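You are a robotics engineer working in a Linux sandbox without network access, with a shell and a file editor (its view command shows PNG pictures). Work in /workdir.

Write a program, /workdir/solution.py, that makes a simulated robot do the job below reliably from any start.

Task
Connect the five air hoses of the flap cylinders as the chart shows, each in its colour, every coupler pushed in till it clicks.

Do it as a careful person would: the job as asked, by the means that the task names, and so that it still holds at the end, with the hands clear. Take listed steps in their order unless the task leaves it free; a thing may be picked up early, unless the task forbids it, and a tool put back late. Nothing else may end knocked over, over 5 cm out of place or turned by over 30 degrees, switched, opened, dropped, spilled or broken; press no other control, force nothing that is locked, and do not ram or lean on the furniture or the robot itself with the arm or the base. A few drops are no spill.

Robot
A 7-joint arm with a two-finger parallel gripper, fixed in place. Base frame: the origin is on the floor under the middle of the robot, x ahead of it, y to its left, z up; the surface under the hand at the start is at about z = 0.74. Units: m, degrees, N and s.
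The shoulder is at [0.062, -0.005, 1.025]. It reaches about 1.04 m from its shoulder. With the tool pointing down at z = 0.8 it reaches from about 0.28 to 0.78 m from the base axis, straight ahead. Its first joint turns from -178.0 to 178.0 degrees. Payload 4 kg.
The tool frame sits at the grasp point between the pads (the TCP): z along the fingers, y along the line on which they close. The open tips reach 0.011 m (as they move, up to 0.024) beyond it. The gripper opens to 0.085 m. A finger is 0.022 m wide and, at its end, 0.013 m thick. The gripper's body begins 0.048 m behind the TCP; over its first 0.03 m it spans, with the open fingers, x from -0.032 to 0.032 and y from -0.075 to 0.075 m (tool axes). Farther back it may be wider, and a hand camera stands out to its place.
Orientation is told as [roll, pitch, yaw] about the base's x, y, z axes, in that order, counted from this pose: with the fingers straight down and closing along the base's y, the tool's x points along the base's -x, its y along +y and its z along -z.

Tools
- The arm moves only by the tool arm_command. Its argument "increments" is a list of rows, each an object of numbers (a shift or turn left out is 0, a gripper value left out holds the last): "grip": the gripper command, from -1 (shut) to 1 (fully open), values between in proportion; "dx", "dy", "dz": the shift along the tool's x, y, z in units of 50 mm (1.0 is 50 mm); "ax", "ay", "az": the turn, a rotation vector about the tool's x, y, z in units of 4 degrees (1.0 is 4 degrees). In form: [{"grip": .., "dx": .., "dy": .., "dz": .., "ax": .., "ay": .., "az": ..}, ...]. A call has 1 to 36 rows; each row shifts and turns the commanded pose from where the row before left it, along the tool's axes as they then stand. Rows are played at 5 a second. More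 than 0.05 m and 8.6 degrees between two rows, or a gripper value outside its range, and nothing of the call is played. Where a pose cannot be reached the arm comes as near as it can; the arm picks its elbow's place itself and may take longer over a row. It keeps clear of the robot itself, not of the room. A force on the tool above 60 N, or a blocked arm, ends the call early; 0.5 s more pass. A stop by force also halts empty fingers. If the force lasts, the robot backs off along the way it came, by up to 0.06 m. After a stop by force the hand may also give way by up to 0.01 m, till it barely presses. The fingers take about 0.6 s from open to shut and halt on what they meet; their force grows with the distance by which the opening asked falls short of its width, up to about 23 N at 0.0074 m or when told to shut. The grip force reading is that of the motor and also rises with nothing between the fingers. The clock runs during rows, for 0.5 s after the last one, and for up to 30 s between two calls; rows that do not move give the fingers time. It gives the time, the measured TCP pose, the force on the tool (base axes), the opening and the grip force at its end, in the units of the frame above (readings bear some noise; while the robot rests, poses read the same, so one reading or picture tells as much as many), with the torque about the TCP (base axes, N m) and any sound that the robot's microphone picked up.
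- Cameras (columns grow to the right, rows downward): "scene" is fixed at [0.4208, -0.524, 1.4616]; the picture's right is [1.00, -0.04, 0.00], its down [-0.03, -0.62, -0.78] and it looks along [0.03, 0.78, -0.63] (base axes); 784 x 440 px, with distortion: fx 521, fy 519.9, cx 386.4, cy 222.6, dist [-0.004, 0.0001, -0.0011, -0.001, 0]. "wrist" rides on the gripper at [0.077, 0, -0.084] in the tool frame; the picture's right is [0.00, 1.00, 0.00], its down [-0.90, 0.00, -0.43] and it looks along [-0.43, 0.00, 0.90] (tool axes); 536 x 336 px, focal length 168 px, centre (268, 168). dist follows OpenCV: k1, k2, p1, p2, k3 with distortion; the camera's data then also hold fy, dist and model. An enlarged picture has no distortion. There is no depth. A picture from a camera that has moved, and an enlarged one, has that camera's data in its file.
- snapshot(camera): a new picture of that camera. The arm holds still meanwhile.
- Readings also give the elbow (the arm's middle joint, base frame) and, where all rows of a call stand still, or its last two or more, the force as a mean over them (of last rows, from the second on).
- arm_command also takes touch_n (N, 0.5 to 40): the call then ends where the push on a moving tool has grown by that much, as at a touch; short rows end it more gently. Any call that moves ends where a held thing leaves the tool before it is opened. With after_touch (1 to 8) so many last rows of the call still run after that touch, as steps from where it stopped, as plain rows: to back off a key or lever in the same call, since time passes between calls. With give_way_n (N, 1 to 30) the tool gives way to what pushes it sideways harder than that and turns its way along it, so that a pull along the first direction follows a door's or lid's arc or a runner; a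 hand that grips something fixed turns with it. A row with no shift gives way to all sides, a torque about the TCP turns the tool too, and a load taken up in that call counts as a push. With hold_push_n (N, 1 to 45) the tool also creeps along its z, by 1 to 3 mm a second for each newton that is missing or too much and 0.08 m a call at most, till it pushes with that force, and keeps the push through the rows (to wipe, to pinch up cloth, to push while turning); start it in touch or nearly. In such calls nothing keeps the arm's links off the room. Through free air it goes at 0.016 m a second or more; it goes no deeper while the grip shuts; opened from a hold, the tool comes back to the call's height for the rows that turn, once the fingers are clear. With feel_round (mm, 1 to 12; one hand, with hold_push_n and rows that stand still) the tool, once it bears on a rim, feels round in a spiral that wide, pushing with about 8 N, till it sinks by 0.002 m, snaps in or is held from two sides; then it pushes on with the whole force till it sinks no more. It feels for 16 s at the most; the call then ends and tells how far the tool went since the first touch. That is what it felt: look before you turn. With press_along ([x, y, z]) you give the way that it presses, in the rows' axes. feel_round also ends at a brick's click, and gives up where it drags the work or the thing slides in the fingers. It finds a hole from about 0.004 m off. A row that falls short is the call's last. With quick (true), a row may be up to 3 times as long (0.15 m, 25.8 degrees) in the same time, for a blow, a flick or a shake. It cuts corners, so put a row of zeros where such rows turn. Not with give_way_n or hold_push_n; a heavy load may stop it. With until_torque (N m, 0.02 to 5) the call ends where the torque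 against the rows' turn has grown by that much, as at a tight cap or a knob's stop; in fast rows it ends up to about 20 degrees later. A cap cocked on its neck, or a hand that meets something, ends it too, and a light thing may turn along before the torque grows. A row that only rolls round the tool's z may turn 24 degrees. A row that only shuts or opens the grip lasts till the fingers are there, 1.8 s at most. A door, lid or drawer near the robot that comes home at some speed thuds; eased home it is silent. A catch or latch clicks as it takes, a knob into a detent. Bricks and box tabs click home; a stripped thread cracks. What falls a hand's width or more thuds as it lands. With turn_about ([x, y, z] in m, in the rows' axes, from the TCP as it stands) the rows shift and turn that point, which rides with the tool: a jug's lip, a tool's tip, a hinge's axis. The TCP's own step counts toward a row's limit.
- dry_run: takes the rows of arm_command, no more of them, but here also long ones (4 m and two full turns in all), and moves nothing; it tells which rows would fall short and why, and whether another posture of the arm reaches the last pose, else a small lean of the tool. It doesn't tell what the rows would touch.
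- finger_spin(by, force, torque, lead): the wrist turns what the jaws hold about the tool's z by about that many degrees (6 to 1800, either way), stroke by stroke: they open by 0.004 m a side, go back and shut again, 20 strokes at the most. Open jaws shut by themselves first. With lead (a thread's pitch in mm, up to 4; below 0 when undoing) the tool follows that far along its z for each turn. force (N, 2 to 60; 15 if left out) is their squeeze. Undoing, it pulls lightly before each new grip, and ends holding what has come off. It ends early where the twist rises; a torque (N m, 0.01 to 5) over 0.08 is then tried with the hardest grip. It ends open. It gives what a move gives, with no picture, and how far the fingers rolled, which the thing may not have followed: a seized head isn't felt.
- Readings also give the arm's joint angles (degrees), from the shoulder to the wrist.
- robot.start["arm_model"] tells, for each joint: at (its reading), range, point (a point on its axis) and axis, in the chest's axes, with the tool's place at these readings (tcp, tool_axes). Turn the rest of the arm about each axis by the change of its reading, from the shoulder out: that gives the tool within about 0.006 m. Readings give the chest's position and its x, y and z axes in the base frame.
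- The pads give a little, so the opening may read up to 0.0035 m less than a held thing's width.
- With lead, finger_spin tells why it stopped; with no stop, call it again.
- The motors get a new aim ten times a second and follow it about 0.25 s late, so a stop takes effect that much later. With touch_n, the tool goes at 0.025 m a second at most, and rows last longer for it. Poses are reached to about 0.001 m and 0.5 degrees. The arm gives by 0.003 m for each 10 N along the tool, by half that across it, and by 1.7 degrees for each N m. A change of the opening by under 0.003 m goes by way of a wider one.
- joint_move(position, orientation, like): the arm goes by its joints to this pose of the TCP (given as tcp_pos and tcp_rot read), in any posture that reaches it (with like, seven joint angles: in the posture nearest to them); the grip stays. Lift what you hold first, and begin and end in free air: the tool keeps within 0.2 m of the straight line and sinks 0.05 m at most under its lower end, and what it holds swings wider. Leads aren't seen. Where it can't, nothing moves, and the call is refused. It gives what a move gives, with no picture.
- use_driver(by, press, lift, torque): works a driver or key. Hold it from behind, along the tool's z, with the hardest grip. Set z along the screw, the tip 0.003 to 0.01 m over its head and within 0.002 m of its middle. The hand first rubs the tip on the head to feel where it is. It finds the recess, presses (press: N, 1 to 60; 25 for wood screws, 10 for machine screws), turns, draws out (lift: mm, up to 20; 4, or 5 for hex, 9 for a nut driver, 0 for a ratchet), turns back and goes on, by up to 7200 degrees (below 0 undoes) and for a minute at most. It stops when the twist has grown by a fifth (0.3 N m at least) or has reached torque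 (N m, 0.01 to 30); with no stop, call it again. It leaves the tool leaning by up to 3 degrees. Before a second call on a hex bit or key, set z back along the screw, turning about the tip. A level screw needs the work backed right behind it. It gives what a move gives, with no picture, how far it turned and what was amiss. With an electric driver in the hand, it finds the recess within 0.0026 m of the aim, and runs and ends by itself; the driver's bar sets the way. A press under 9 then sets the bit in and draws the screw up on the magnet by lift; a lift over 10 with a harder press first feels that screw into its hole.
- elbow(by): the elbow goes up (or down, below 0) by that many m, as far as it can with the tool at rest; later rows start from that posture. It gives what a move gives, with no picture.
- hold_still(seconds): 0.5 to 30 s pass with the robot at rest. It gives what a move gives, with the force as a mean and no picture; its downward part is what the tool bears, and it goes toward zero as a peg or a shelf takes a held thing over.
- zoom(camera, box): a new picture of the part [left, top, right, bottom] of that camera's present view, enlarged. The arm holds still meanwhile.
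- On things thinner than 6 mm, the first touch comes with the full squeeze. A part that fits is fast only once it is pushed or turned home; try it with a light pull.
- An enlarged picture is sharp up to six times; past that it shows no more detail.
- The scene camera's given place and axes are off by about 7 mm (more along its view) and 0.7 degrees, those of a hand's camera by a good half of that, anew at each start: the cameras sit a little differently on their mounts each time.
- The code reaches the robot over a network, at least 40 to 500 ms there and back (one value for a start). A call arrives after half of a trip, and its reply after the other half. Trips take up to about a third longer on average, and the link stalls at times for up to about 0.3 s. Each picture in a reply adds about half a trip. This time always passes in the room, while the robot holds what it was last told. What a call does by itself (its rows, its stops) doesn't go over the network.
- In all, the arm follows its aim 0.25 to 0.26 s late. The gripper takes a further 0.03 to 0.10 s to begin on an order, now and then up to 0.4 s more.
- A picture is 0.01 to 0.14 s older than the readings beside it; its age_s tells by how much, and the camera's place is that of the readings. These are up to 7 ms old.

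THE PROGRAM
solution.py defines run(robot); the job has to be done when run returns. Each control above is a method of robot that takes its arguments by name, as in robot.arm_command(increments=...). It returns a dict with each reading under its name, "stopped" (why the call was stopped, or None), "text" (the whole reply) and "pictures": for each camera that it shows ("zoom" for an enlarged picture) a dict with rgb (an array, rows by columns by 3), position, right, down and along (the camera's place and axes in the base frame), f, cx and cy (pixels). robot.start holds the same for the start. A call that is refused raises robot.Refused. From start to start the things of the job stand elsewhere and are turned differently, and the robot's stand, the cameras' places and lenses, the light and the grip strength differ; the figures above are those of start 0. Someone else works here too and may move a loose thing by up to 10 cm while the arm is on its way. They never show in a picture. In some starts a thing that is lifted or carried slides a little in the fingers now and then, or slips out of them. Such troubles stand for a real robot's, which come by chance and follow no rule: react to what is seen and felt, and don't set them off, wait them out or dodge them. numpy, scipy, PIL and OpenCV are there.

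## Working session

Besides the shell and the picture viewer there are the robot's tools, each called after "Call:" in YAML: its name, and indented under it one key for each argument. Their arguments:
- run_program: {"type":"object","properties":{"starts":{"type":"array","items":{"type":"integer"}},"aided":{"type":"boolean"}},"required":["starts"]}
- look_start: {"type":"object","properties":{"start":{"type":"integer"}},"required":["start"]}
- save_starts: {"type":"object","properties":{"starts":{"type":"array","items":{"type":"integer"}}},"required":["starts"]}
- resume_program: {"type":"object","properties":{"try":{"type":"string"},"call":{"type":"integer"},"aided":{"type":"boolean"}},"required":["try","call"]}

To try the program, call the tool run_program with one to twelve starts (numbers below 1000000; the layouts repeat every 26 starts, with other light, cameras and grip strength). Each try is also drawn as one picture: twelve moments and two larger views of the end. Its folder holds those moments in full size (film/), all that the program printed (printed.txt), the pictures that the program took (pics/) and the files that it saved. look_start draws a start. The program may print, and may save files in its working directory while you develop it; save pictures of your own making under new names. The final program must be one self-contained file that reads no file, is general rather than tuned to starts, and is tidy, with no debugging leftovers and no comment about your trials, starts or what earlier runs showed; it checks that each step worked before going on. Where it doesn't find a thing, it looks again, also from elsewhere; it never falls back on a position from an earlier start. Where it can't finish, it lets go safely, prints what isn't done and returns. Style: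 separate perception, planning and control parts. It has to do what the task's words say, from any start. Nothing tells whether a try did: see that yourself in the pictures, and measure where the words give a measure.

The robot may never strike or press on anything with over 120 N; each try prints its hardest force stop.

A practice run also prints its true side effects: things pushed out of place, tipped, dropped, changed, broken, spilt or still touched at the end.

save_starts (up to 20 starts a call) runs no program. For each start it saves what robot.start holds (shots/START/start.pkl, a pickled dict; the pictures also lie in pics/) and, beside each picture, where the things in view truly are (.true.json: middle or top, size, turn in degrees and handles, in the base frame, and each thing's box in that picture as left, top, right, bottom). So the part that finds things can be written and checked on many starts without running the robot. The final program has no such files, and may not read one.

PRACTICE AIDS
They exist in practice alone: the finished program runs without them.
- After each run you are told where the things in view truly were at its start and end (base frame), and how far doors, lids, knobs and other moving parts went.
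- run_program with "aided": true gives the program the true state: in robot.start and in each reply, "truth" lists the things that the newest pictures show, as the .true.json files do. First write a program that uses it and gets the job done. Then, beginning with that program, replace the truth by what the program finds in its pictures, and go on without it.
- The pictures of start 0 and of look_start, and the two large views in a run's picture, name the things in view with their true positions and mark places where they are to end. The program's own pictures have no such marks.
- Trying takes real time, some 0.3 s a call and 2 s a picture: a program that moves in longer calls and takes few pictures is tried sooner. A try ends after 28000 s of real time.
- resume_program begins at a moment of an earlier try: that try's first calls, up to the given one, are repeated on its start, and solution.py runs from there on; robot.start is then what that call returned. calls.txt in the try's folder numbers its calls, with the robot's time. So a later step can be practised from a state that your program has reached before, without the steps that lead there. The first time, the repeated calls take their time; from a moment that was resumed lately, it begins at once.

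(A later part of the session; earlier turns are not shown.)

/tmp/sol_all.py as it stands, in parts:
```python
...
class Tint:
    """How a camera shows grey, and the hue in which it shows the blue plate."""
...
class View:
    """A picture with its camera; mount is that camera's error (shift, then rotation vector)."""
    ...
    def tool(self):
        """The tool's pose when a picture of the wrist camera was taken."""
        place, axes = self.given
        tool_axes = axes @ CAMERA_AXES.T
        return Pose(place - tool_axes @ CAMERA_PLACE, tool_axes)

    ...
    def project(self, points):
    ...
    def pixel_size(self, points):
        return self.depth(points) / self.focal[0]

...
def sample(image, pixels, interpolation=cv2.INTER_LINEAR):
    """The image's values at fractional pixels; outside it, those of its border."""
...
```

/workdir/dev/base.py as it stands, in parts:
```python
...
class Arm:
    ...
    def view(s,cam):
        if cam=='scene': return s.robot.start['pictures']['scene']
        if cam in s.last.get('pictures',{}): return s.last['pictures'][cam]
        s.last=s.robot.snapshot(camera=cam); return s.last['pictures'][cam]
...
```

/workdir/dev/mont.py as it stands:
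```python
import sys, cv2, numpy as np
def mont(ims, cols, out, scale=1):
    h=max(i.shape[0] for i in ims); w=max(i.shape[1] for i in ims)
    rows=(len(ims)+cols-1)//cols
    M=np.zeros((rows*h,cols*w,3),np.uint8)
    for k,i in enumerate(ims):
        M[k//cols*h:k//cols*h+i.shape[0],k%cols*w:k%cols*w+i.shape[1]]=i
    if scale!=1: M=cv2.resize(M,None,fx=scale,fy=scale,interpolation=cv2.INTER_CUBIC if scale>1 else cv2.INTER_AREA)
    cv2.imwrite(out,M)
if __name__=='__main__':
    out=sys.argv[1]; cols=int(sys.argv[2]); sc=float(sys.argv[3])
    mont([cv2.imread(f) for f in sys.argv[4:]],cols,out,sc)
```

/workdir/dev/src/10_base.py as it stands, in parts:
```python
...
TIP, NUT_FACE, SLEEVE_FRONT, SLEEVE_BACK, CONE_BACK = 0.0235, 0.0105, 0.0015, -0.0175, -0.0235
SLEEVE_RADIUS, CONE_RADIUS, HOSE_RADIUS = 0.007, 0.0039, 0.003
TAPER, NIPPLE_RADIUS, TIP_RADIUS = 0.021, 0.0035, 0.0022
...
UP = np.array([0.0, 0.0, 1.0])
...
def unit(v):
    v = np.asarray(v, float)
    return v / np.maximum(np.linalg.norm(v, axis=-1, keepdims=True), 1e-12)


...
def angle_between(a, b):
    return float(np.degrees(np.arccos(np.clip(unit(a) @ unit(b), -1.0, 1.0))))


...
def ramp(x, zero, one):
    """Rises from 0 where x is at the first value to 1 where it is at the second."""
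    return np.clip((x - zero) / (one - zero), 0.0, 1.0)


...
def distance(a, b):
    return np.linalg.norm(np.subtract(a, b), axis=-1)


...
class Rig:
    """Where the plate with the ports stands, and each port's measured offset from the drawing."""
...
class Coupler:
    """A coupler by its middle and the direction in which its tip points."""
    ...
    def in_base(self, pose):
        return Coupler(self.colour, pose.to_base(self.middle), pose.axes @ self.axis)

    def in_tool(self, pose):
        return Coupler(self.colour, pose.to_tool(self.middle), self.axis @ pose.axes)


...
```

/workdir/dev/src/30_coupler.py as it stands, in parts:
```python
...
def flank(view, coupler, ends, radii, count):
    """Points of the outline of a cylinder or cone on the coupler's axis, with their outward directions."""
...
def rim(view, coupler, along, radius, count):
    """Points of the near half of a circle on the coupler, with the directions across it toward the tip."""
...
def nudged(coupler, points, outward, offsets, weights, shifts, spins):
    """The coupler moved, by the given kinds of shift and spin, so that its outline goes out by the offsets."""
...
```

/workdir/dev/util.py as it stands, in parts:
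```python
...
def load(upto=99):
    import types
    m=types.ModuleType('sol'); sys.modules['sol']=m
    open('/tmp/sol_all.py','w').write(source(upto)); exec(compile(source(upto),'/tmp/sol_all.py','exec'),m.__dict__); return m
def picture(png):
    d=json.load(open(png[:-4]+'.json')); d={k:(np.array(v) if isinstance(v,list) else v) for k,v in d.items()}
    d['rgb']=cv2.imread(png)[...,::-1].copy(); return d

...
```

```bash
cd /workdir; for r in 008_start0 010_start4; do echo == $r; cut -c1-190 runs/$r/printed.txt | head -70; done; sed -n '/^def run/,$p' runs/010_start4/solution.py
```

```text
== 008_start0
clock: 29.9
tcp_pos: [0.5192, 0.3761, 0.8319]
tcp_rot: [-0.2, -55.3, 45.5]
force: [0.3, 0.2, -0.7]
ft_torque: [0.01, -0.02, 0.02]
opening: 0.0139
grasp_force: 23.1
joint angles: [11.8, 51.5, -32.0, 126.1, -6.2, -46.8, -148.7]
elbow: [0.3819, 0.0608, 1.2888]
joints allow a turn about the tool's z of: [130.0, -360.0]
chest position: [0.0, -0.0001, 1.0248]
chest axes: [[1.0, 0.0, 0.0], [0.0, 1.0, 0.0], [0.0, 0.0, 1.0]] [(array([0.358, 0.456, 0.762]), 76.0, 23), (array([0.534, 0.391, 0.817]), -135.0, 2), (array([0.106, 0.585, 0.747]), 84.0, 90)
move [0.5186 0.3768 0.8319] [  0. -55.  45.] -> clock: 30.7|pos: [0.518,0.377,0.8325]|rot: [0.5,-54.9,44.4]|force: [0.6,0.3,-0.8]|ft_torque: [-0.02,0.01,-0.04]|opening: 0.0139
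OFF 0.0 0.0
move [0.5186 0.3768 0.8319] [  0. -55.  45.] -> clock: 33.0|pos: [0.5182,0.3769,0.8326]|rot: [0.5,-54.9,44.4]|force: [-0.1,0.0,-0.5]|ft_torque: [-0.02,-0.05,0.01]|opening: 0.0139
move [0.5186 0.3768 0.8199] [  0. -55.  45.] -> clock: 35.3|pos: [0.5182,0.3771,0.8235]|rot: [0.3,-55.1,44.6]|force: [0.5,-0.2,-2.3]|ft_torque: [0.01,-0.02,0.01]|opening: 0.0139|stopped in r
   truth [([-0.001, 0.0, 0.019], -135.0, 1)]
move [0.5182 0.3771 0.8355] [  0.3 -55.1  44.6] -> clock: 36.6|pos: [0.5182,0.3767,0.8368]|rot: [0.3,-55.2,44.6]|force: [-0.3,0.9,-0.6]|ft_torque: [-0.01,0.03,-0.03]|opening: 0.0139
OFF 0.0014999999999999998 2.422278143937114e-20
move [0.5196 0.3757 0.8319] [  0. -55.  45.] -> clock: 37.4|pos: [0.5194,0.3747,0.833]|rot: [-0.3,-54.8,45.1]|force: [0.3,0.2,0.6]|ft_torque: [-0.02,-0.01,0.03]|opening: 0.0139
move [0.5196 0.3757 0.8199] [  0. -55.  45.] -> clock: 39.5|pos: [0.5184,0.376,0.8233]|rot: [-0.3,-54.7,45.0]|force: [0.5,0.0,-1.3]|ft_torque: [-0.03,0.03,-0.02]|opening: 0.0139|stopped in r
   truth [([-0.0, -0.001, 0.019], -133.0, 3)]
move [0.5184 0.376  0.8353] [ -0.3 -54.7  45. ] -> clock: 40.9|pos: [0.5188,0.3751,0.8371]|rot: [-0.4,-54.8,45.1]|force: [0.8,-0.5,-1.0]|ft_torque: [-0.02,-0.03,0.02]|opening: 0.0139
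OFF 0.0029999999999999996 4.844556287874228e-20
move [0.5207 0.3746 0.8319] [  0. -55.  45.] -> clock: 41.6|pos: [0.5212,0.3733,0.8334]|rot: [0.2,-55.2,45.2]|force: [-0.5,-0.7,-0.2]|ft_torque: [-0.03,-0.01,0.0]|opening: 0.0139
move [0.5207 0.3746 0.8199] [  0. -55.  45.] -> clock: 43.5|pos: [0.5224,0.3729,0.8284]|rot: [0.0,-55.4,45.3]|force: [-0.6,-0.5,1.1]|ft_torque: [-0.01,-0.02,0.01]|opening: 0.0139|stopped in 
   truth [([0.003, -0.003, 0.024], -133.0, 2)]
move [0.5224 0.3729 0.8404] [  0.  -55.4  45.3] -> clock: 44.8|pos: [0.5222,0.3743,0.84]|rot: [0.0,-55.4,45.3]|force: [-0.2,0.1,-0.9]|ft_torque: [-0.04,-0.02,0.04]|opening: 0.0139
OFF -2.422278143937114e-20 -0.0014999999999999998
move [0.5175 0.3757 0.8319] [  0. -55.  45.] -> clock: 45.6|pos: [0.517,0.377,0.8317]|rot: [0.0,-54.7,44.9]|force: [-0.3,0.6,-0.3]|ft_torque: [0.01,-0.01,-0.02]|opening: 0.0139
move [0.5175 0.3757 0.8199] [  0. -55.  45.] -> clock: 47.7|pos: [0.5179,0.3766,0.8232]|rot: [0.0,-54.6,44.9]|force: [-0.4,-0.5,-0.6]|ft_torque: [-0.04,-0.02,-0.05]|opening: 0.0139|stopped i
   truth [([-0.001, 0.0, 0.019], -133.0, 3)]
move [0.5179 0.3766 0.8352] [ -0.  -54.6  44.9] -> clock: 49.0|pos: [0.5169,0.376,0.8362]|rot: [0.0,-54.7,45.0]|force: [0.0,0.0,0.1]|ft_torque: [0.01,-0.02,0.01]|opening: 0.0139
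OFF -4.844556287874228e-20 -0.0029999999999999996
move [0.5165 0.3746 0.8319] [  0. -55.  45.] -> clock: 49.8|pos: [0.5148,0.3739,0.8328]|rot: [0.0,-54.7,44.9]|force: [-0.4,0.1,-0.8]|ft_torque: [0.01,-0.06,0.0]|opening: 0.0139
move [0.5165 0.3746 0.8199] [  0. -55.  45.] -> clock: 52.0|pos: [0.5157,0.3753,0.8242]|rot: [-0.2,-55.0,45.1]|force: [0.3,-0.3,0.7]|ft_torque: [-0.01,0.0,0.0]|opening: 0.0139|stopped in row
   truth [([-0.002, -0.001, 0.02], -134.0, 7)]
move [0.5157 0.3753 0.8362] [ -0.2 -55.   45.1] -> clock: 53.3|pos: [0.5154,0.375,0.8362]|rot: [-0.3,-55.0,45.1]|force: [0.2,-0.6,-0.5]|ft_torque: [-0.02,-0.04,0.01]|opening: 0.0139
OFF -9.109288346931791e-20 0.0019999999999999996
move [0.52   0.3782 0.8319] [  0. -55.  45.] -> clock: 54.1|pos: [0.5188,0.3781,0.8318]|rot: [-0.2,-55.0,45.1]|force: [-0.2,-0.1,-0.2]|ft_torque: [-0.04,-0.03,0.02]|opening: 0.0139
move [0.52   0.3782 0.8199] [  0. -55.  45.] -> clock: 55.8|pos: [0.5191,0.3781,0.8283]|rot: [-0.2,-55.0,45.1]|force: [0.3,-1.0,0.3]|ft_torque: [-0.03,-0.03,-0.02]|opening: 0.0139|stopped in
   truth [([0.001, 0.002, 0.024], -134.0, 7)]
move [0.5191 0.3781 0.8403] [ -0.2 -55.   45.1] -> clock: 57.1|pos: [0.5197,0.3773,0.8406]|rot: [-0.2,-55.0,45.1]|force: [0.2,0.0,-0.3]|ft_torque: [-0.02,-0.03,0.01]|opening: 0.0139
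OFF -9.926296575920052e-20 0.004499999999999999
move [0.5218 0.3799 0.8319] [  0. -55.  45.] -> clock: 57.9|pos: [0.5221,0.3785,0.8319]|rot: [0.4,-55.3,45.1]|force: [0.2,0.2,-0.7]|ft_torque: [-0.01,0.03,-0.03]|opening: 0.0139
move [0.5218 0.3799 0.8199] [  0. -55.  45.] -> clock: 59.6|pos: [0.5225,0.3797,0.8283]|rot: [0.3,-55.4,45.2]|force: [0.8,-1.2,0.6]|ft_torque: [0.01,-0.02,0.05]|opening: 0.0139|stopped in ro
   truth [([0.004, 0.004, 0.024], -133.0, 7)]
move [0.5225 0.3797 0.8403] [  0.3 -55.4  45.2] -> clock: 60.9|pos: [0.522,0.3797,0.8406]|rot: [0.3,-55.3,45.2]|force: [-0.4,0.4,0.6]|ft_torque: [0.01,-0.01,-0.03]|opening: 0.0139
move [0.5207 0.3789 0.8299] [  0. -55.  45.] -> clock: 61.7|pos: [0.5207,0.3789,0.8292]|rot: [0.3,-54.6,44.7]|force: [0.1,-0.9,-0.2]|ft_torque: [0.02,0.05,0.03]|opening: 0.0139
clock: 77.3
tcp_pos: [0.5216, 0.3846, 0.8123]
tcp_rot: [0.1, -57.7, 47.2]
force: [0.0, 0.5, 0.2]
mean force: [-0.78, -1.07, 7.35]
ft_torque: [0.01, 0.01, -0.02]
opening: 0.0134
grasp_force: 22.9
joint angles: [8.2, 58.8, -35.9, 125.2, -2.6, -51.8, -143.6]
elbow: [0.4182, 0.0433, 1.2474]
joints allow a turn about the tool's z of: [130.0, -360.0]
the tool went since the first touch: [0.0008, 0.0057, -0.016]
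chest position: [0.0, -0.0001, 1.0248]
chest axes: [[1.0, 0.0, 0.0], [0.0, 1.0, 0.0], [0.0, 0.0, 1.0]]
stopped in row 10: it sank and bears again, or is held from two sides; the commanded pose is now the measured one
   truth [([0.006, 0.012, 0.014], -121.0, 49)]
move [0.5216 0.3846 0.8203] [  0.1 -57.7  47.2] -> clock: 79.8|pos: [0.5226,0.3842,0.8207]|rot: [0.1,-57.8,47.2]|force: [-0.5,0.1,-0.9]|ft_torque: [-0.03,-0.03,0.0]|opening: 0.0134
   truth [([0.007, 0.012, 0.023], -121.0, 49)]
move [0.5216 0.3846 0.8203] [  0.1 -57.7  47.2] -> clock: 80.7|pos: [0.5224,0.3842,0.8204]|rot: [0.1,-57.8,47.2]|force: [-0.3,0.6,-0.5]|ft_torque: [0.03,-0.05,0.0]|opening: 0.0134
   truth [([0.007, 0.012, 0.022], -121.0, 49)]
grip -0.4 clock: 82.0|pos: [0.5224,0.3842,0.8203]|rot: [0.1,-57.8,47.2]|force: [-0.4,0.6,-1.3]|ft_torque: [-0.02,-0.01,0.01]|opening: 0.0258
== 010_start4
True 31 w 114 err [-0.2 -1.   1.3] clock: 7.1|pos: [0.6147,0.0828,0.8295]|rot: [0.1,25.1,135.1]|force: [-0.2,0.2,0.0]|joint angles: [53.0,52.7,55.9,96.7,-33.3,37.3,-35.9] 3.3
[222, 118, 310, 206] (336, 536, 3) 642.2 275.6 190.9 4.9
True 5 w 101 err [ 0.2 -0.1  1. ] clock: 9.3|pos: [0.5973,0.1015,0.8098]|rot: [0.2,44.9,135.0]|force: [-0.5,0.2,0.3]|joint angles: [71.7,67.5,65.9,105.2,-34.0,24.1,-50.7] 6.3
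[237, 118, 297, 206] (336, 536, 3) 642.2 271.8 190.9 7.4
True 10 w 136 err [0.4 0.1 0.3] clock: 12.5|pos: [0.6592,0.04,0.8367]|rot: [-0.1,-15.0,135.2]|force: [-0.3,-0.7,0.1]|joint angles: [11.3,61.4,35.6,51.9,-39.1,87.9,-26.6] 9.1
[224, 102, 312, 222] (336, 536, 3) 470.9 268.0 184.8 10.8
True 15 w 233 err [-0.3 -0.8  0.4] clock: 16.7|pos: [0.6146,0.0231,0.8286]|rot: [0.1,25.2,-135.0]|force: [0.3,0.8,0.0]|joint angles: [-6.8,39.2,2.9,101.3,-44.7,31.9,90.8] 12.7
[223, 133, 311, 189] (336, 536, 3) 1009.2 274.0 210.0 13.8
True 9 w 211 err [-0.4 -0.4  0.4] clock: 19.8|pos: [0.6692,0.0782,0.832]|rot: [0.1,-24.9,-135.2]|force: [-0.1,0.0,-0.9]|joint angles: [17.8,75.9,31.8,18.0,-15.3,108.4,38.7] 15.3
[223, 141, 311, 181] (336, 536, 3) 1024.5 274.1 210.6 16.8
[133, 51, 401, 271] (336, 536, 3) 256.9 269.5 178.7 18.7
True 16 w 104 err [-0.1  0.1  0.1] clock: 25.8|pos: [0.527,0.0317,0.8153]|rot: [0.0,45.0,135.0]|force: [0.6,-0.2,0.2]|joint angles: [70.3,58.4,60.5,124.4,-41.4,6.2,-37.1] 21.5
True 1 w 104 err [-1.4 -0.6 -0.1] clock: 26.8|pos: [0.5257,0.031,0.7851]|rot: [0.1,45.0,135.1]|force: [-0.1,1.0,-0.1]|joint angles: [67.6,60.8,54.8,124.4,-43.3,1.7,-38.2] 22.8
45 3 0.002 touch at [-0.0005  0.0001  0.0242] model 0.0249 clock: 30.0|pos: [0.5266,0.0317,0.7644]|rot: [0.1,44.9,135.1]|force: [-0.2,-0.1,1.3]|joint angles: [65.6,62.7,51.3,123.8,-44.2,-1.0
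True 1 w 104 err [ 0.9 -0.4  0.4] clock: 31.1|pos: [0.528,0.0312,0.7856]|rot: [0.0,44.9,135.0]|force: [0.1,0.3,-0.5]|joint angles: [67.3,60.7,54.9,124.0,-43.1,1.9,-38.1] 25.2
45 5 0.01 touch at [ 0.0008 -0.0003  0.0243] model 0.0249 clock: 33.1|pos: [0.5279,0.0313,0.7645]|rot: [0.1,45.0,135.1]|force: [0.3,0.1,0.4]|joint angles: [65.5,62.7,51.3,123.7,-44.2,-1.0,-3
True 1 w 104 err [-0.5  0.6 -0.2] clock: 34.2|pos: [0.5266,0.0322,0.785]|rot: [0.0,44.9,135.0]|force: [0.1,0.1,0.3]|joint angles: [67.6,60.8,54.9,124.2,-43.3,1.9,-38.2] 27.6
True 2 w 110 err [-0.3  0.5  0.7] clock: 35.4|pos: [0.5268,0.0321,0.8159]|rot: [-0.2,35.3,135.0]|force: [-1.0,0.8,0.4]|joint angles: [62.4,49.9,56.7,121.8,-37.5,12.0,-32.5] 28.4
True 1 w 110 err [-0.8 -0.   0.7] clock: 36.5|pos: [0.5263,0.0316,0.7859]|rot: [-0.1,35.0,134.9]|force: [-0.3,0.2,0.0]|joint angles: [58.8,52.2,50.7,122.0,-39.7,7.4,-32.6] 29.0
35 3 0.002 touch at [-0.0007 -0.0004  0.0253] model 0.0261 clock: 39.5|pos: [0.5264,0.0312,0.7655]|rot: [0.0,35.0,135.0]|force: [1.2,-0.3,0.5]|joint angles: [56.3,53.9,46.6,121.9,-40.7,4.1,-
True 1 w 110 err [ 0.6 -0.9  0.5] clock: 40.6|pos: [0.5277,0.0307,0.7857]|rot: [-0.1,35.0,134.9]|force: [-0.1,-0.5,0.2]|joint angles: [58.4,52.1,50.5,121.8,-39.5,7.3,-32.5] 31.8
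35 5 0.01 touch at [ 0.0002 -0.0004  0.0254] model 0.0261 clock: 42.5|pos: [0.5273,0.0312,0.7656]|rot: [0.0,35.0,135.0]|force: [0.5,0.1,0.8]|joint angles: [56.3,53.9,46.6,121.8,-40.6,4.2,-32
True 1 w 110 err [-0.  -0.1 -0.5] clock: 43.6|pos: [0.5271,0.0315,0.7847]|rot: [-0.2,35.0,134.9]|force: [-0.3,0.6,0.0]|joint angles: [58.5,52.2,50.4,121.9,-39.6,7.2,-32.6] 34.0
True 7 w 131 err [ 0.9  0.2 -0.5] clock: 45.9|pos: [0.528,0.0318,0.8147]|rot: [-0.3,0.0,135.0]|force: [-0.2,0.2,0.7]|joint angles: [28.5,42.2,39.0,101.3,-34.4,48.7,-18.3] 35.1
True 1 w 131 err [-0.3  0.5 -0.1] clock: 47.0|pos: [0.5268,0.0321,0.7851]|rot: [-0.2,0.0,135.0]|force: [-0.1,0.2,-0.2]|joint angles: [27.0,45.0,36.5,102.5,-36.8,44.8,-16.5] 35.7
0 3 0.002 touch at [0.0002 0.0007 0.0233] model 0.0242 clock: 50.1|pos: [0.5273,0.0323,0.7635]|rot: [-0.2,0.0,135.0]|force: [0.3,-0.8,0.9]|joint angles: [25.9,47.1,34.6,102.9,-38.5,42.2,-15.
True 1 w 131 err [ 0.4 -0.7 -0.3] clock: 51.2|pos: [0.5275,0.0309,0.7849]|rot: [-0.3,0.1,135.0]|force: [0.5,0.6,0.5]|joint angles: [26.7,44.9,36.1,102.5,-36.6,44.6,-16.6] 38.4
0 5 0.01 touch at [-0.0003 -0.0001  0.0233] model 0.0242 clock: 53.2|pos: [0.5268,0.0315,0.7635]|rot: [-0.1,0.0,135.0]|force: [-0.1,0.3,0.9]|joint angles: [25.6,47.0,34.3,103.0,-38.1,42.0,-1
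True 1 w 131 err [ 0.6 -0.5 -0.1] clock: 54.3|pos: [0.5277,0.0311,0.7851]|rot: [0.0,-0.1,135.0]|force: [-0.1,0.7,-0.4]|joint angles: [26.5,45.0,35.9,102.1,-36.0,44.9,-17.2] 39.9
True 13 w 57 err [1.3 0.5 0.9] clock: 57.7|pos: [0.5957,0.2619,0.9306]|rot: [-0.4,-45.0,65.2]|force: [0.9,0.1,0.5]|joint angles: [26.3,34.7,26.9,104.1,-81.3,52.0,-62.0] 41.5
True 2 w 57 err [ 1.   1.  -0.5] clock: 59.0|pos: [0.5954,0.2624,0.8792]|rot: [-0.4,-45.0,65.2]|force: [0.5,0.4,0.6]|joint angles: [25.2,40.4,25.4,106.3,-89.3,51.3,-52.4] 42.8
  still [ 1.13  1.01 -0.22] [-0.12 -0.26 -0.06]
  still [ 1.03  1.01 -0.32] [-0.21 -0.21 -0.06]
  still [ 1.03  1.01 -0.32] [-0.21 -0.21 -0.06]
  still [ 1.13  1.01 -0.32] [-0.21 -0.21 -0.06]
  still [ 1.13  1.01 -0.32] [-0.21 -0.21 -0.06]
  step [ 1.23  1.01 -0.32] [-0.21 -0.21 -0.06]
  step [ 1.23  1.21 -0.52] [-0.21 -0.21 -0.06]
  step [ 1.53  1.11 -0.52] [-0.21 -0.21 -0.06]
  step [1.63 1.11 0.18] [-0.21 -0.21 -0.06]
  step [1.53 0.61 0.08] [-0.21 -0.21 -0.06]
  step [ 1.63  0.41 -0.12] [-0.21 -0.21 -0.06]
  step [ 2.03 -0.49 -0.12] [-0.12 -0.26 -0.06]
  step [ 1.63  0.51 -0.42] [-0.21 -0.21 -0.06]
  fix [-0.47 -0.09  0.68] [-0.21 -0.21 -0.06]
  fix [ 0.03 -0.09 -0.22] [-0.21 -0.21 -0.06]
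  fix [ 0.03 -0.09 -0.12] [-0.21 -0.21 -0.06]
  fix [ 0.03 -0.09 -0.12] [-0.21 -0.21 -0.06]
  fix [ 0.03 -0.09 -0.12] [-0.21 -0.21 -0.06]
  fix [ 0.03 -0.09 -0.12] [-0.21 -0.21 -0.06]
True 1 w 57 err [ 1.   0.2 -0.2] clock: 79.8|pos: [0.5954,0.2616,0.8635]|rot: [-0.4,-44.9,65.2]|force: [0.2,0.2,0.5]|joint angles: [24.6,42.1,24.6,106.8,-91.5,51.1,-49.5] 56.3
  slow [ 0.73  0.11 -0.82] clock: 82.1|pos: [0.5951,0.2615,0.8589]|rot: [-0.4,-44.9,65.2]|force: [-0.1,0.3,0.7]|joint angles: [24.5,42.6,24.4,107.0,-92.2,51.1,-48.7]
  slow [ 0.73  0.31 -1.42] clock: 84.3|pos: [0.5951,0.2617,0.8543]|rot: [-0.4,-44.9,65.2]|force: [0.8,-0.4,0.2]|joint angles: [24.3,43.2,24.2,107.1,-92.9,51.0,-47.9]
  slow [ 1.13  0.61 -1.82] clock: 86.7|pos: [0.5955,0.262,0.8499]|rot: [-0.4,-45.0,65.2]|force: [0.0,0.4,-0.1]|joint angles: [24.2,43.8,24.0,107.1,-93.5,51.0,-47.1]
  slow [ 1.13  0.41 -2.62] clock: 89.0|pos: [0.5955,0.2618,0.8451]|rot: [-0.4,-44.9,65.2]|force: [-0.3,0.1,-0.3]|joint angles: [24.0,44.3,23.8,107.2,-94.1,50.9,-46.3]
{'stopped': None, 'text': 'every row is in reach', 'every row is in reach': '', 'truth': [{'name': 'air hose', 'centre': [0.149, 0.39, 0.744], 'corners': [[0.26, 0.265, 0.747], [0.26, 0.265,
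{'stopped': None, 'text': 'every row is in reach', 'every row is in reach': '', 'truth': [{'name': 'air hose', 'centre': [0.149, 0.39, 0.744], 'corners': [[0.26, 0.265, 0.747], [0.26, 0.265,
clock: 90.6
tcp_pos: [0.5956, 0.2618, 0.8454]
tcp_rot: [-0.4, -44.9, 65.2]
force: [-0.8, 0.2, -0.5]
ft_torque: [-0.03, -0.03, -0.02]
opening: 0.0307
grasp_force: 0.1
joint angles: [20.1, 43.4, 17.7, 107.0, -92.5, 47.1, -46.0]
elbow: [0.335, 0.0931, 1.3305]
out of reach, approached as far as the arm can: row 1
chest position: [0.0, 0.0, 1.0248]
chest axes: [[1.0, 0.0, 0.0], [0.0, 1.0, 0.0], [0.0, 0.0, 1.0]] 65.79763174057007
def run(robot):
    import pickle,time
    arm=Arm(robot); t0=time.time()
    rig=Rig(np.array([0.46360465,0.39225238,0.78972264]),-45.0205)
    arm.mount=np.array([-0.00046937,-0.00459874,-0.00624505,-0.45959479,0.22706015,-0.02823087])
    def go(goal,w=None,**kw):
        if w is None: w=winding_of(goal)
        p=path(arm.aim,goal,laps=laps_to(arm.aim,arm.winding,goal,w))
        ok=arm.play(p,**kw); print(ok,len(p),'w',round(w),'err',((arm.pose.place-goal.place)*1000).round(1),brief(arm.reply),round(time.time()-t0,1))
    def zoom(pt,hw,hh):
        c=arm.camera().project(pt).round(); box=[int(k) for k in (c[0]-hw,c[1]-hh,c[0]+hw,c[1]+hh)]
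        r=robot.zoom(camera='wrist',box=box); p=r['pictures']['zoom']; print(box,p['rgb'].shape,p['f'],p['cx'],p['cy'],round(time.time()-t0,1))
    c=rig.to_base([0.3675,-0.111,-0.0427]); d=rig.right
    for yaw,sw,hw,hh in [(rig.yaw+180,-25*rig.back,44,44),(rig.yaw+180,-45*rig.back,30,44),(rig.yaw+180,15*rig.back,44,60),(rig.yaw+270,25*rig.right,44,28),(rig.yaw+270,-25*rig.right,44,20)]:
        go(looking_pose(c,yaw,sw,0.19,3)); zoom(c,hw,hh)
    zoom(c+0.0*UP,134,110)
    # touch the bare bench
    arm.set_opening(0.03)
    T=rig.to_base([0.3,-0.21,BENCH_Z])
    for th in (45,35,0):
        G=Pose.compose(T+0.045*UP,rig.yaw+180,-th*rig.back); go(G.shifted(0.03*UP)); go(G)
        for tn,st in ((3,0.002),(5,0.01)):
            arm.play([G.shifted(-k*st*UP) for k in range(1,int(0.03/st)+1)],touch_n=tn)
            print(th,tn,st,'touch at',(arm.pose.place-T).round(4),'model',round(PAD_END*np.cos(np.radians(th))+0.011*np.sin(np.radians(th)),4),brief(arm.reply))
            go(G)
    # fine positioning at a port
    H=Pose.compose(rig.port('right REAR')+0.09*UP,rig.yaw+110,45*level(rig.yaw+20)); go(H.shifted(0.05*UP)); go(H)
    for k in range(5):
        arm.play([arm.aim],rest=0); print('  still',((arm.pose.place-H.place)*1000).round(2),Rotation.from_matrix(arm.pose.axes@H.axes.T).as_rotvec(degrees=True).round(2))
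    for k in range(8):
        H=H.shifted(-0.002*UP); arm.play([H],rest=k%2*2); print('  step',((arm.pose.place-H.place)*1000).round(2),Rotation.from_matrix(arm.pose.axes@H.axes.T).as_rotvec(degrees=True).round(2))
    for k in range(6):
        arm.play([arm.aim.shifted(H.place-arm.pose.place)],rest=1); print('  fix',((arm.pose.place-H.place)*1000).round(2),Rotation.from_matrix(arm.pose.axes@H.axes.T).as_rotvec(degrees=True).round(2))
    go(H)
    for k in range(4):
        ps=[H.shifted(-0.0005*j*UP) for j in range(1,9)]; H=ps[-1]; arm.play(ps,rest=0,touch_n=2.5); print('  slow',((arm.pose.place-H.place)*1000).round(2),brief(arm.reply))
    print(arm.can_follow(path(arm.aim,H.shifted(0.1*UP))))
    print(arm.can_follow(path(arm.aim,H.shifted(-0.4*rig.back))))
    print(robot.elbow(by=0.3)['text'],time.time()-t0)
```

```bash
cd /workdir/dev; python3 mont.py /tmp/a.png 3 1 ../runs/011_start0/pics/{044,047,059,062,096,144}_zoom.png
```

```text
(no output)
```

View /tmp/a.png

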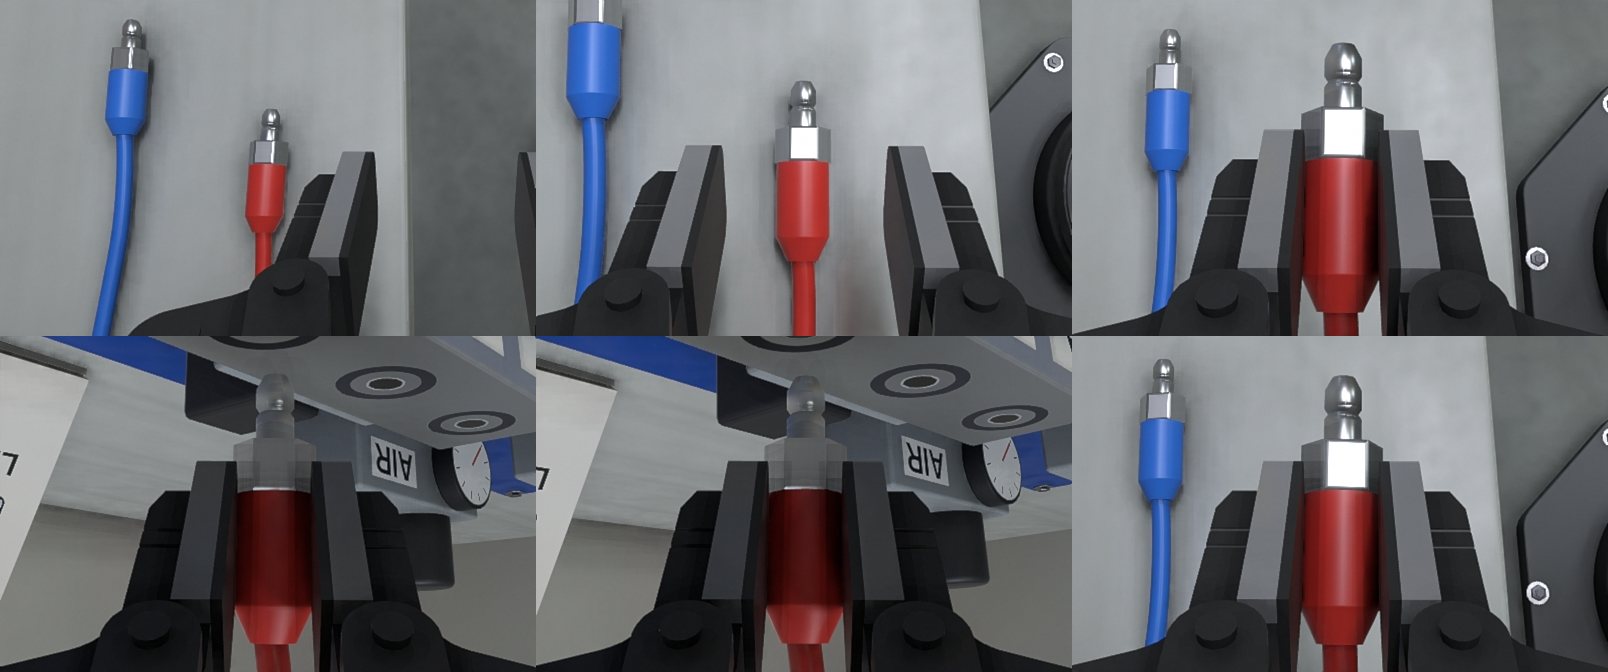

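```bash
cd /workdir/dev; python3 - <<'E'
import cv2,numpy as np,json
ims=[]
for k in (59,62,147,222):
    p='../runs/011_start0/pics/%03d_zoom'%k; d=json.load(open(p+'.json')); print({a:d[a] for a in ('f','cx','cy')}, list(d))
    im=cv2.imread(p+'.png'); cx=int(round(d['cx']))
    ims.append(cv2.resize((255*(im[20:336,cx-60:cx+66]/255.)**0.7).astype(np.uint8),None,fx=3,fy=3,interpolation=cv2.INTER_CUBIC))
cv2.imwrite('/tmp/a.png',np.hstack(ims))
E
ls ../runs/011_start0/pics | head -8; grep -n 'see_held\|sight_c' ../runs/011_start0/log.txt | tail -8 | cut -c1-150
```

```text
{'f': 777.2, 'cx': 277.2, 'cy': 47.9} ['position', 'right', 'down', 'along', 'f', 'cx', 'cy', 'age_s']
{'f': 777.2, 'cx': 281.9, 'cy': 43.2} ['position', 'right', 'down', 'along', 'f', 'cx', 'cy', 'age_s']
{'f': 777.2, 'cx': 281.9, 'cy': 43.2} ['position', 'right', 'down', 'along', 'f', 'cx', 'cy', 'age_s']
{'f': 777.2, 'cx': 281.9, 'cy': 43.2} ['position', 'right', 'down', 'along', 'f', 'cx', 'cy', 'age_s']
000_scene.json
000_scene.png
000_wrist.json
000_wrist.png
003_zoom.json
003_zoom.png
007_zoom.json
007_zoom.png
182:[149 215s] see_held cpu 0.1 [-1.07, 0.41, 25.94] yaw/pivot [-2.26, 45.15] err_mm [-1.2, 1.3, 0.3] tilt 3 mine 0.6
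224:[181 274s] sight_coupler cpu 0.2 moved [0.7, 0.5, -1.1] 6.2 deg err_mm [0.6, -0.7, -2.4] tilt 87 mine 83.5
233:[188 283s] see_held cpu 0.1 [-1.12, -0.69, 25.88] yaw/pivot [2.68, 44.94] err_mm [0.7, 0.7, -2.2] tilt 88 mine 83.5
236:[190 288s] see_held cpu 0.1 [-1.36, -0.96, 25.63] yaw/pivot [0.04, 44.97] err_mm [0.2, 2.6, 0.5] tilt 6 mine 2.7
244:[197 296s] see_held cpu 0.1 [-1.39, -1.04, 25.6] yaw/pivot [0.27, 44.97] err_mm [0.4, 2.5, -0.1] tilt 5 mine 0.5
252:[204 305s] see_held cpu 0.1 [-1.37, -1.45, 25.62] yaw/pivot [-2.6, 44.88] err_mm [1.6, 2.8, -0.0] tilt 5 mine 3.3
260:[211 313s] see_held cpu 0.1 [-1.41, -2.08, 25.57] yaw/pivot [-3.71, 44.82] err_mm [2.1, 2.7, -0.1] tilt 6 mine 1.2
268:[218 321s] see_held cpu 0.1 [-1.49, -2.96, 25.48] yaw/pivot [-7.53, 44.44] err_mm [3.0, 2.7, -0.2] tilt 7 mine 3.8
```

View /tmp/a.png

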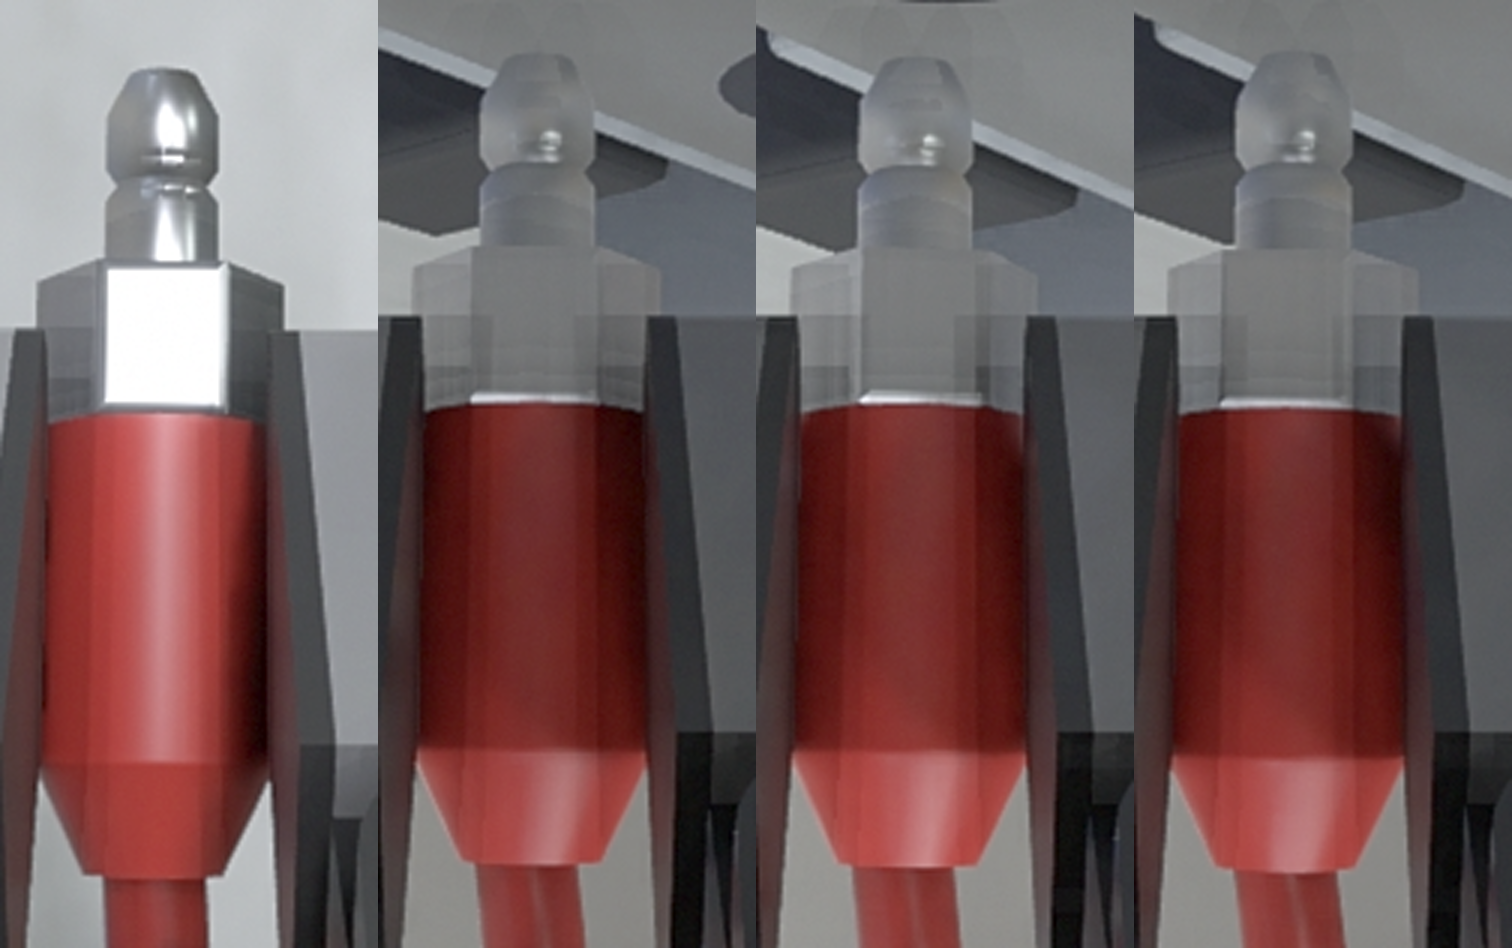

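```bash
cd /workdir/dev; cat > t13.py <<'E'
from util import *
import time,re
S=load(); from sol import *
def runcal(run):
    c=pickle.load(open(f'/workdir/runs/{run}/cal.pkl','rb')); return Rig(*c['rig']),c['mount'],Tint(*c['tint'])
rig,m,tint=runcal('011_start0')
def pieces(view,c):
    out=[]
    def add(name,part,n):
        for k,(p,o) in enumerate(zip(np.split(part[0],n),np.split(part[1],n))): out.append((name+str(k),p,o))
    add('neck',flank(view,c,(0.012,0.015),(NIPPLE_RADIUS,)*2,9),2)
    add('nip',flank(view,c,(0.0178,TAPER),(NIPPLE_RADIUS,)*2,9),2)
    add('tap',flank(view,c,(TAPER,TIP),(NIPPLE_RADIUS,TIP_RADIUS),9),2)
    add('cone',flank(view,c,(CONE_BACK,SLEEVE_BACK),(CONE_RADIUS,SLEEVE_RADIUS),9),2)
    add('tip',rim(view,c,TIP,TIP_RADIUS,9),1)
    add('front',rim(view,c,SLEEVE_FRONT,SLEEVE_RADIUS,45),5)
    add('crease',rim(view,c,SLEEVE_BACK,SLEEVE_RADIUS,27),3)
    add('back',rim(view,c,CONE_BACK,CONE_RADIUS,9),1)
    return out
def offs(view,c,reach):
    res=[]
    for name,p,o in pieces(view,c):
        px=view.pixel_size(p).mean(); t=np.arange(-reach,reach+.01,0.25)
        val=sample(view.smooth,view.project(p[:,None]+(t*px)[:,None]*o[:,None]),cv2.INTER_CUBIC)
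        if name.startswith('front'): val=val-val.mean(axis=-1,keepdims=True)
        g=np.sqrt(distance(val[:,4:],val[:,:-4])).mean(axis=0); tt=t[2:-2]
        k=(g*np.exp(-0.5*(tt/reach)**2)).argmax(); w=(g-0.7*g[k]).clip(0)*(np.abs(tt-tt[k])<1.6)
        res.append((name,p.mean(0),unit(o.mean(0)),(w@tt)/w.sum()*px,g[k]**2,px))
    return res
for k in (59,62,70,96,144,147,154,219,222,229):
    v=View(picture('/workdir/runs/011_start0/pics/%03d_zoom.png'%k),m,tint); T=v.tool()
    c=Coupler('red',np.array([-0.0003,-0.0003,0.025]),unit([1,0,1])).in_base(T)
    y=T.axes[:,1]
    for reach in (12,8,5,4,4):
        r=offs(v,c,reach)
        P=np.array([x[1] for x in r]);O=np.array([x[2] for x in r]);d=np.array([x[3] for x in r]);W=ramp(np.array([x[4] for x in r]),0,10)/(0.3*r[0][5])
        c=nudged(c,P,O,d,W,np.eye(3),np.array([y]))
    r=offs(v,c,4); h=c.in_tool(T)
    print(k,(h.middle*1000).round(2),np.degrees(np.arcsin(h.axis[2])).round(2),'base',(c.middle*1000).round(1),round(angle_between(c.axis,-UP),1),' '.join(f'{x[0]}:{x[3]/x[5]:.1f}' for x in r))
E
python3 t13.py; grep -n 'see_held' ../runs/011_start0/log.txt | cut -c1-150
```

```text
59 [-0.3   0.2  25.36] 42.61 base [310.  309.5 855.5] 89.6 neck0:-0.3 neck1:-0.2 nip0:-0.3 nip1:-0.1 tap0:-0.3 tap1:0.0 cone0:0.7 cone1:-1.4 tip0:0.2 front0:0.1 front1:0.1 front2:0.0 front3:-0.1 front4:-0.3 crease0:-0.3 crease1:0.1 crease2:-0.2 back0:0.0
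62 [-0.57  0.08 25.76] 40.84 base [532.5 389.7 825. ] 4.2 neck0:-0.0 neck1:0.4 nip0:0.3 nip1:0.1 tap0:-0.3 tap1:-0.2 cone0:0.1 cone1:-0.4 tip0:0.2 front0:-0.1 front1:-0.1 front2:0.0 front3:0.0 front4:-0.3 crease0:0.5 crease1:0.2 crease2:-0.1 back0:-0.2
70 [-0.58  0.09 25.79] 40.77 base [536.  390.9 823.8] 4.4 neck0:0.4 neck1:0.6 nip0:0.1 nip1:0.3 tap0:-0.1 tap1:-0.2 cone0:-0.0 cone1:-0.3 tip0:0.2 front0:-0.1 front1:-0.0 front2:-0.0 front3:0.1 front4:0.0 crease0:0.4 crease1:0.2 crease2:-0.2 back0:-0.3
96 [-7.800e-01  1.000e-02  2.588e+01] 43.39 base [534.5 389.8 824.7] 3.4 neck0:0.3 neck1:0.2 nip0:0.6 nip1:0.0 tap0:0.0 tap1:-0.5 cone0:-1.0 cone1:0.2 tip0:0.1 front0:-0.3 front1:-0.2 front2:-0.0 front3:0.1 front4:0.0 crease0:0.4 crease1:0.3 crease2:-0.5 back0:-0.0
144 [-0.52  0.2  25.37] 43.13 base [307.9 308.6 855.2] 89.5 neck0:-0.3 neck1:-0.4 nip0:-0.5 nip1:-0.2 tap0:-0.3 tap1:0.2 cone0:1.2 cone1:-2.0 tip0:0.1 front0:0.2 front1:0.1 front2:0.0 front3:-0.1 front4:-0.4 crease0:-0.2 crease1:0.1 crease2:-0.6 back0:-0.0
147 [-0.65  0.09 25.57] 41.82 base [533.6 391.4 823.1] 4.3 neck0:0.1 neck1:0.1 nip0:-0.1 nip1:0.0 tap0:-0.3 tap1:0.0 cone0:0.2 cone1:-0.9 tip0:0.1 front0:0.0 front1:0.0 front2:-0.0 front3:-0.1 front4:-0.1 crease0:0.4 crease1:0.1 crease2:-0.1 back0:-0.1
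154 [-0.74  0.07 25.72] 41.6 base [534.2 390.6 824.1] 3.8 neck0:0.3 neck1:0.2 nip0:-0.1 nip1:-0.0 tap0:-0.2 tap1:-0.1 cone0:-0.0 cone1:-0.5 tip0:0.1 front0:0.0 front1:0.1 front2:0.0 front3:-0.1 front4:-0.3 crease0:0.4 crease1:0.1 crease2:-0.2 back0:-0.3
219 [ 0.03  0.19 24.62] 41.13 base [305.2 304.6 856.5] 87.5 neck0:-0.2 neck1:-0.3 nip0:-0.4 nip1:-0.2 tap0:-0.5 tap1:0.1 cone0:1.1 cone1:-1.8 tip0:0.1 front0:0.2 front1:0.1 front2:0.0 front3:-0.1 front4:-0.4 crease0:-0.3 crease1:0.1 crease2:-0.5 back0:0.0
222 [-0.11  0.09 24.79] 39.65 base [533.9 390.6 823.8] 6.2 neck0:0.1 neck1:0.4 nip0:0.2 nip1:0.4 tap0:-0.5 tap1:0.0 cone0:0.4 cone1:-1.0 tip0:0.2 front0:-0.0 front1:-0.0 front2:0.0 front3:-0.2 front4:-0.3 crease0:0.4 crease1:0.1 crease2:0.1 back0:-0.2
229 [-0.1   0.08 24.77] 39.58 base [532.7 389.2 824.8] 5.9 neck0:0.1 neck1:0.3 nip0:0.2 nip1:0.4 tap0:-0.5 tap1:-0.2 cone0:0.2 cone1:-0.9 tip0:0.2 front0:-0.0 front1:-0.0 front2:0.0 front3:-0.1 front4:-0.4 crease0:0.4 crease1:0.1 crease2:0.0 back0:-0.1
60:[49 69s] see_held cpu 0.1 [-0.84, -0.67, 26.02] yaw/pivot [-0.5, 44.92] err_mm [0.9, 0.1, -1.4] tilt 90 mine 87.2
63:[51 75s] see_held cpu 0.1 [-1.11, 0.49, 25.77] yaw/pivot [-1.23, 44.9] err_mm [-0.5, 1.7, -0.5] tilt 3 mine 0.9
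71:[58 83s] see_held cpu 0.1 [-1.11, 0.26, 25.76] yaw/pivot [-2.7, 44.86] err_mm [-0.6, 0.8, -0.3] tilt 4 mine 1.6
79:[65 91s] see_held cpu 0.1 [-1.1, 0.37, 25.77] yaw/pivot [-2.12, 44.88] err_mm [-0.9, 1.0, -0.1] tilt 4 mine 0.7
88:[73 102s] see_held cpu 0.1 [-0.99, 0.22, 25.88] yaw/pivot [-2.68, 44.86] err_mm [-0.7, 1.3, -0.2] tilt 2 mine 0.7
96:[80 110s] see_held cpu 0.1 [-0.97, 0.49, 25.9] yaw/pivot [-1.6, 44.9] err_mm [-0.3, 1.5, 0.4] tilt 3 mine 1.3
149:[121 177s] see_held cpu 0.1 [-1.02, -0.79, 25.96] yaw/pivot [2.33, 45.17] err_mm [0.6, 0.4, -1.3] tilt 90 mine 87.3
152:[123 182s] see_held cpu 0.1 [-1.21, 0.35, 25.8] yaw/pivot [0.29, 45.19] err_mm [-0.9, 1.6, -0.4] tilt 4 mine 2.0
160:[130 191s] see_held cpu 0.1 [-1.26, 0.46, 25.75] yaw/pivot [-2.04, 45.15] err_mm [-0.3, 1.4, -0.0] tilt 3 mine 2.7
168:[137 199s] see_held cpu 0.1 [-1.24, 0.5, 25.77] yaw/pivot [-1.69, 45.16] err_mm [-0.4, 1.3, -0.2] tilt 3 mine 0.1
177:[145 210s] see_held cpu 0.1 [-1.1, 0.21, 25.91] yaw/pivot [-2.83, 45.12] err_mm [0.1, 0.8, -0.3] tilt 2 mine 1.2
182:[149 215s] see_held cpu 0.1 [-1.07, 0.41, 25.94] yaw/pivot [-2.26, 45.15] err_mm [-1.2, 1.3, 0.3] tilt 3 mine 0.6
233:[188 283s] see_held cpu 0.1 [-1.12, -0.69, 25.88] yaw/pivot [2.68, 44.94] err_mm [0.7, 0.7, -2.2] tilt 88 mine 83.5
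236:[190 288s] see_held cpu 0.1 [-1.36, -0.96, 25.63] yaw/pivot [0.04, 44.97] err_mm [0.2, 2.6, 0.5] tilt 6 mine 2.7
244:[197 296s] see_held cpu 0.1 [-1.39, -1.04, 25.6] yaw/pivot [0.27, 44.97] err_mm [0.4, 2.5, -0.1] tilt 5 mine 0.5
252:[204 305s] see_held cpu 0.1 [-1.37, -1.45, 25.62] yaw/pivot [-2.6, 44.88] err_mm [1.6, 2.8, -0.0] tilt 5 mine 3.3
260:[211 313s] see_held cpu 0.1 [-1.41, -2.08, 25.57] yaw/pivot [-3.71, 44.82] err_mm [2.1, 2.7, -0.1] tilt 6 mine 1.2
268:[218 321s] see_held cpu 0.1 [-1.49, -2.96, 25.48] yaw/pivot [-7.53, 44.44] err_mm [3.0, 2.7, -0.2] tilt 7 mine 3.8
```

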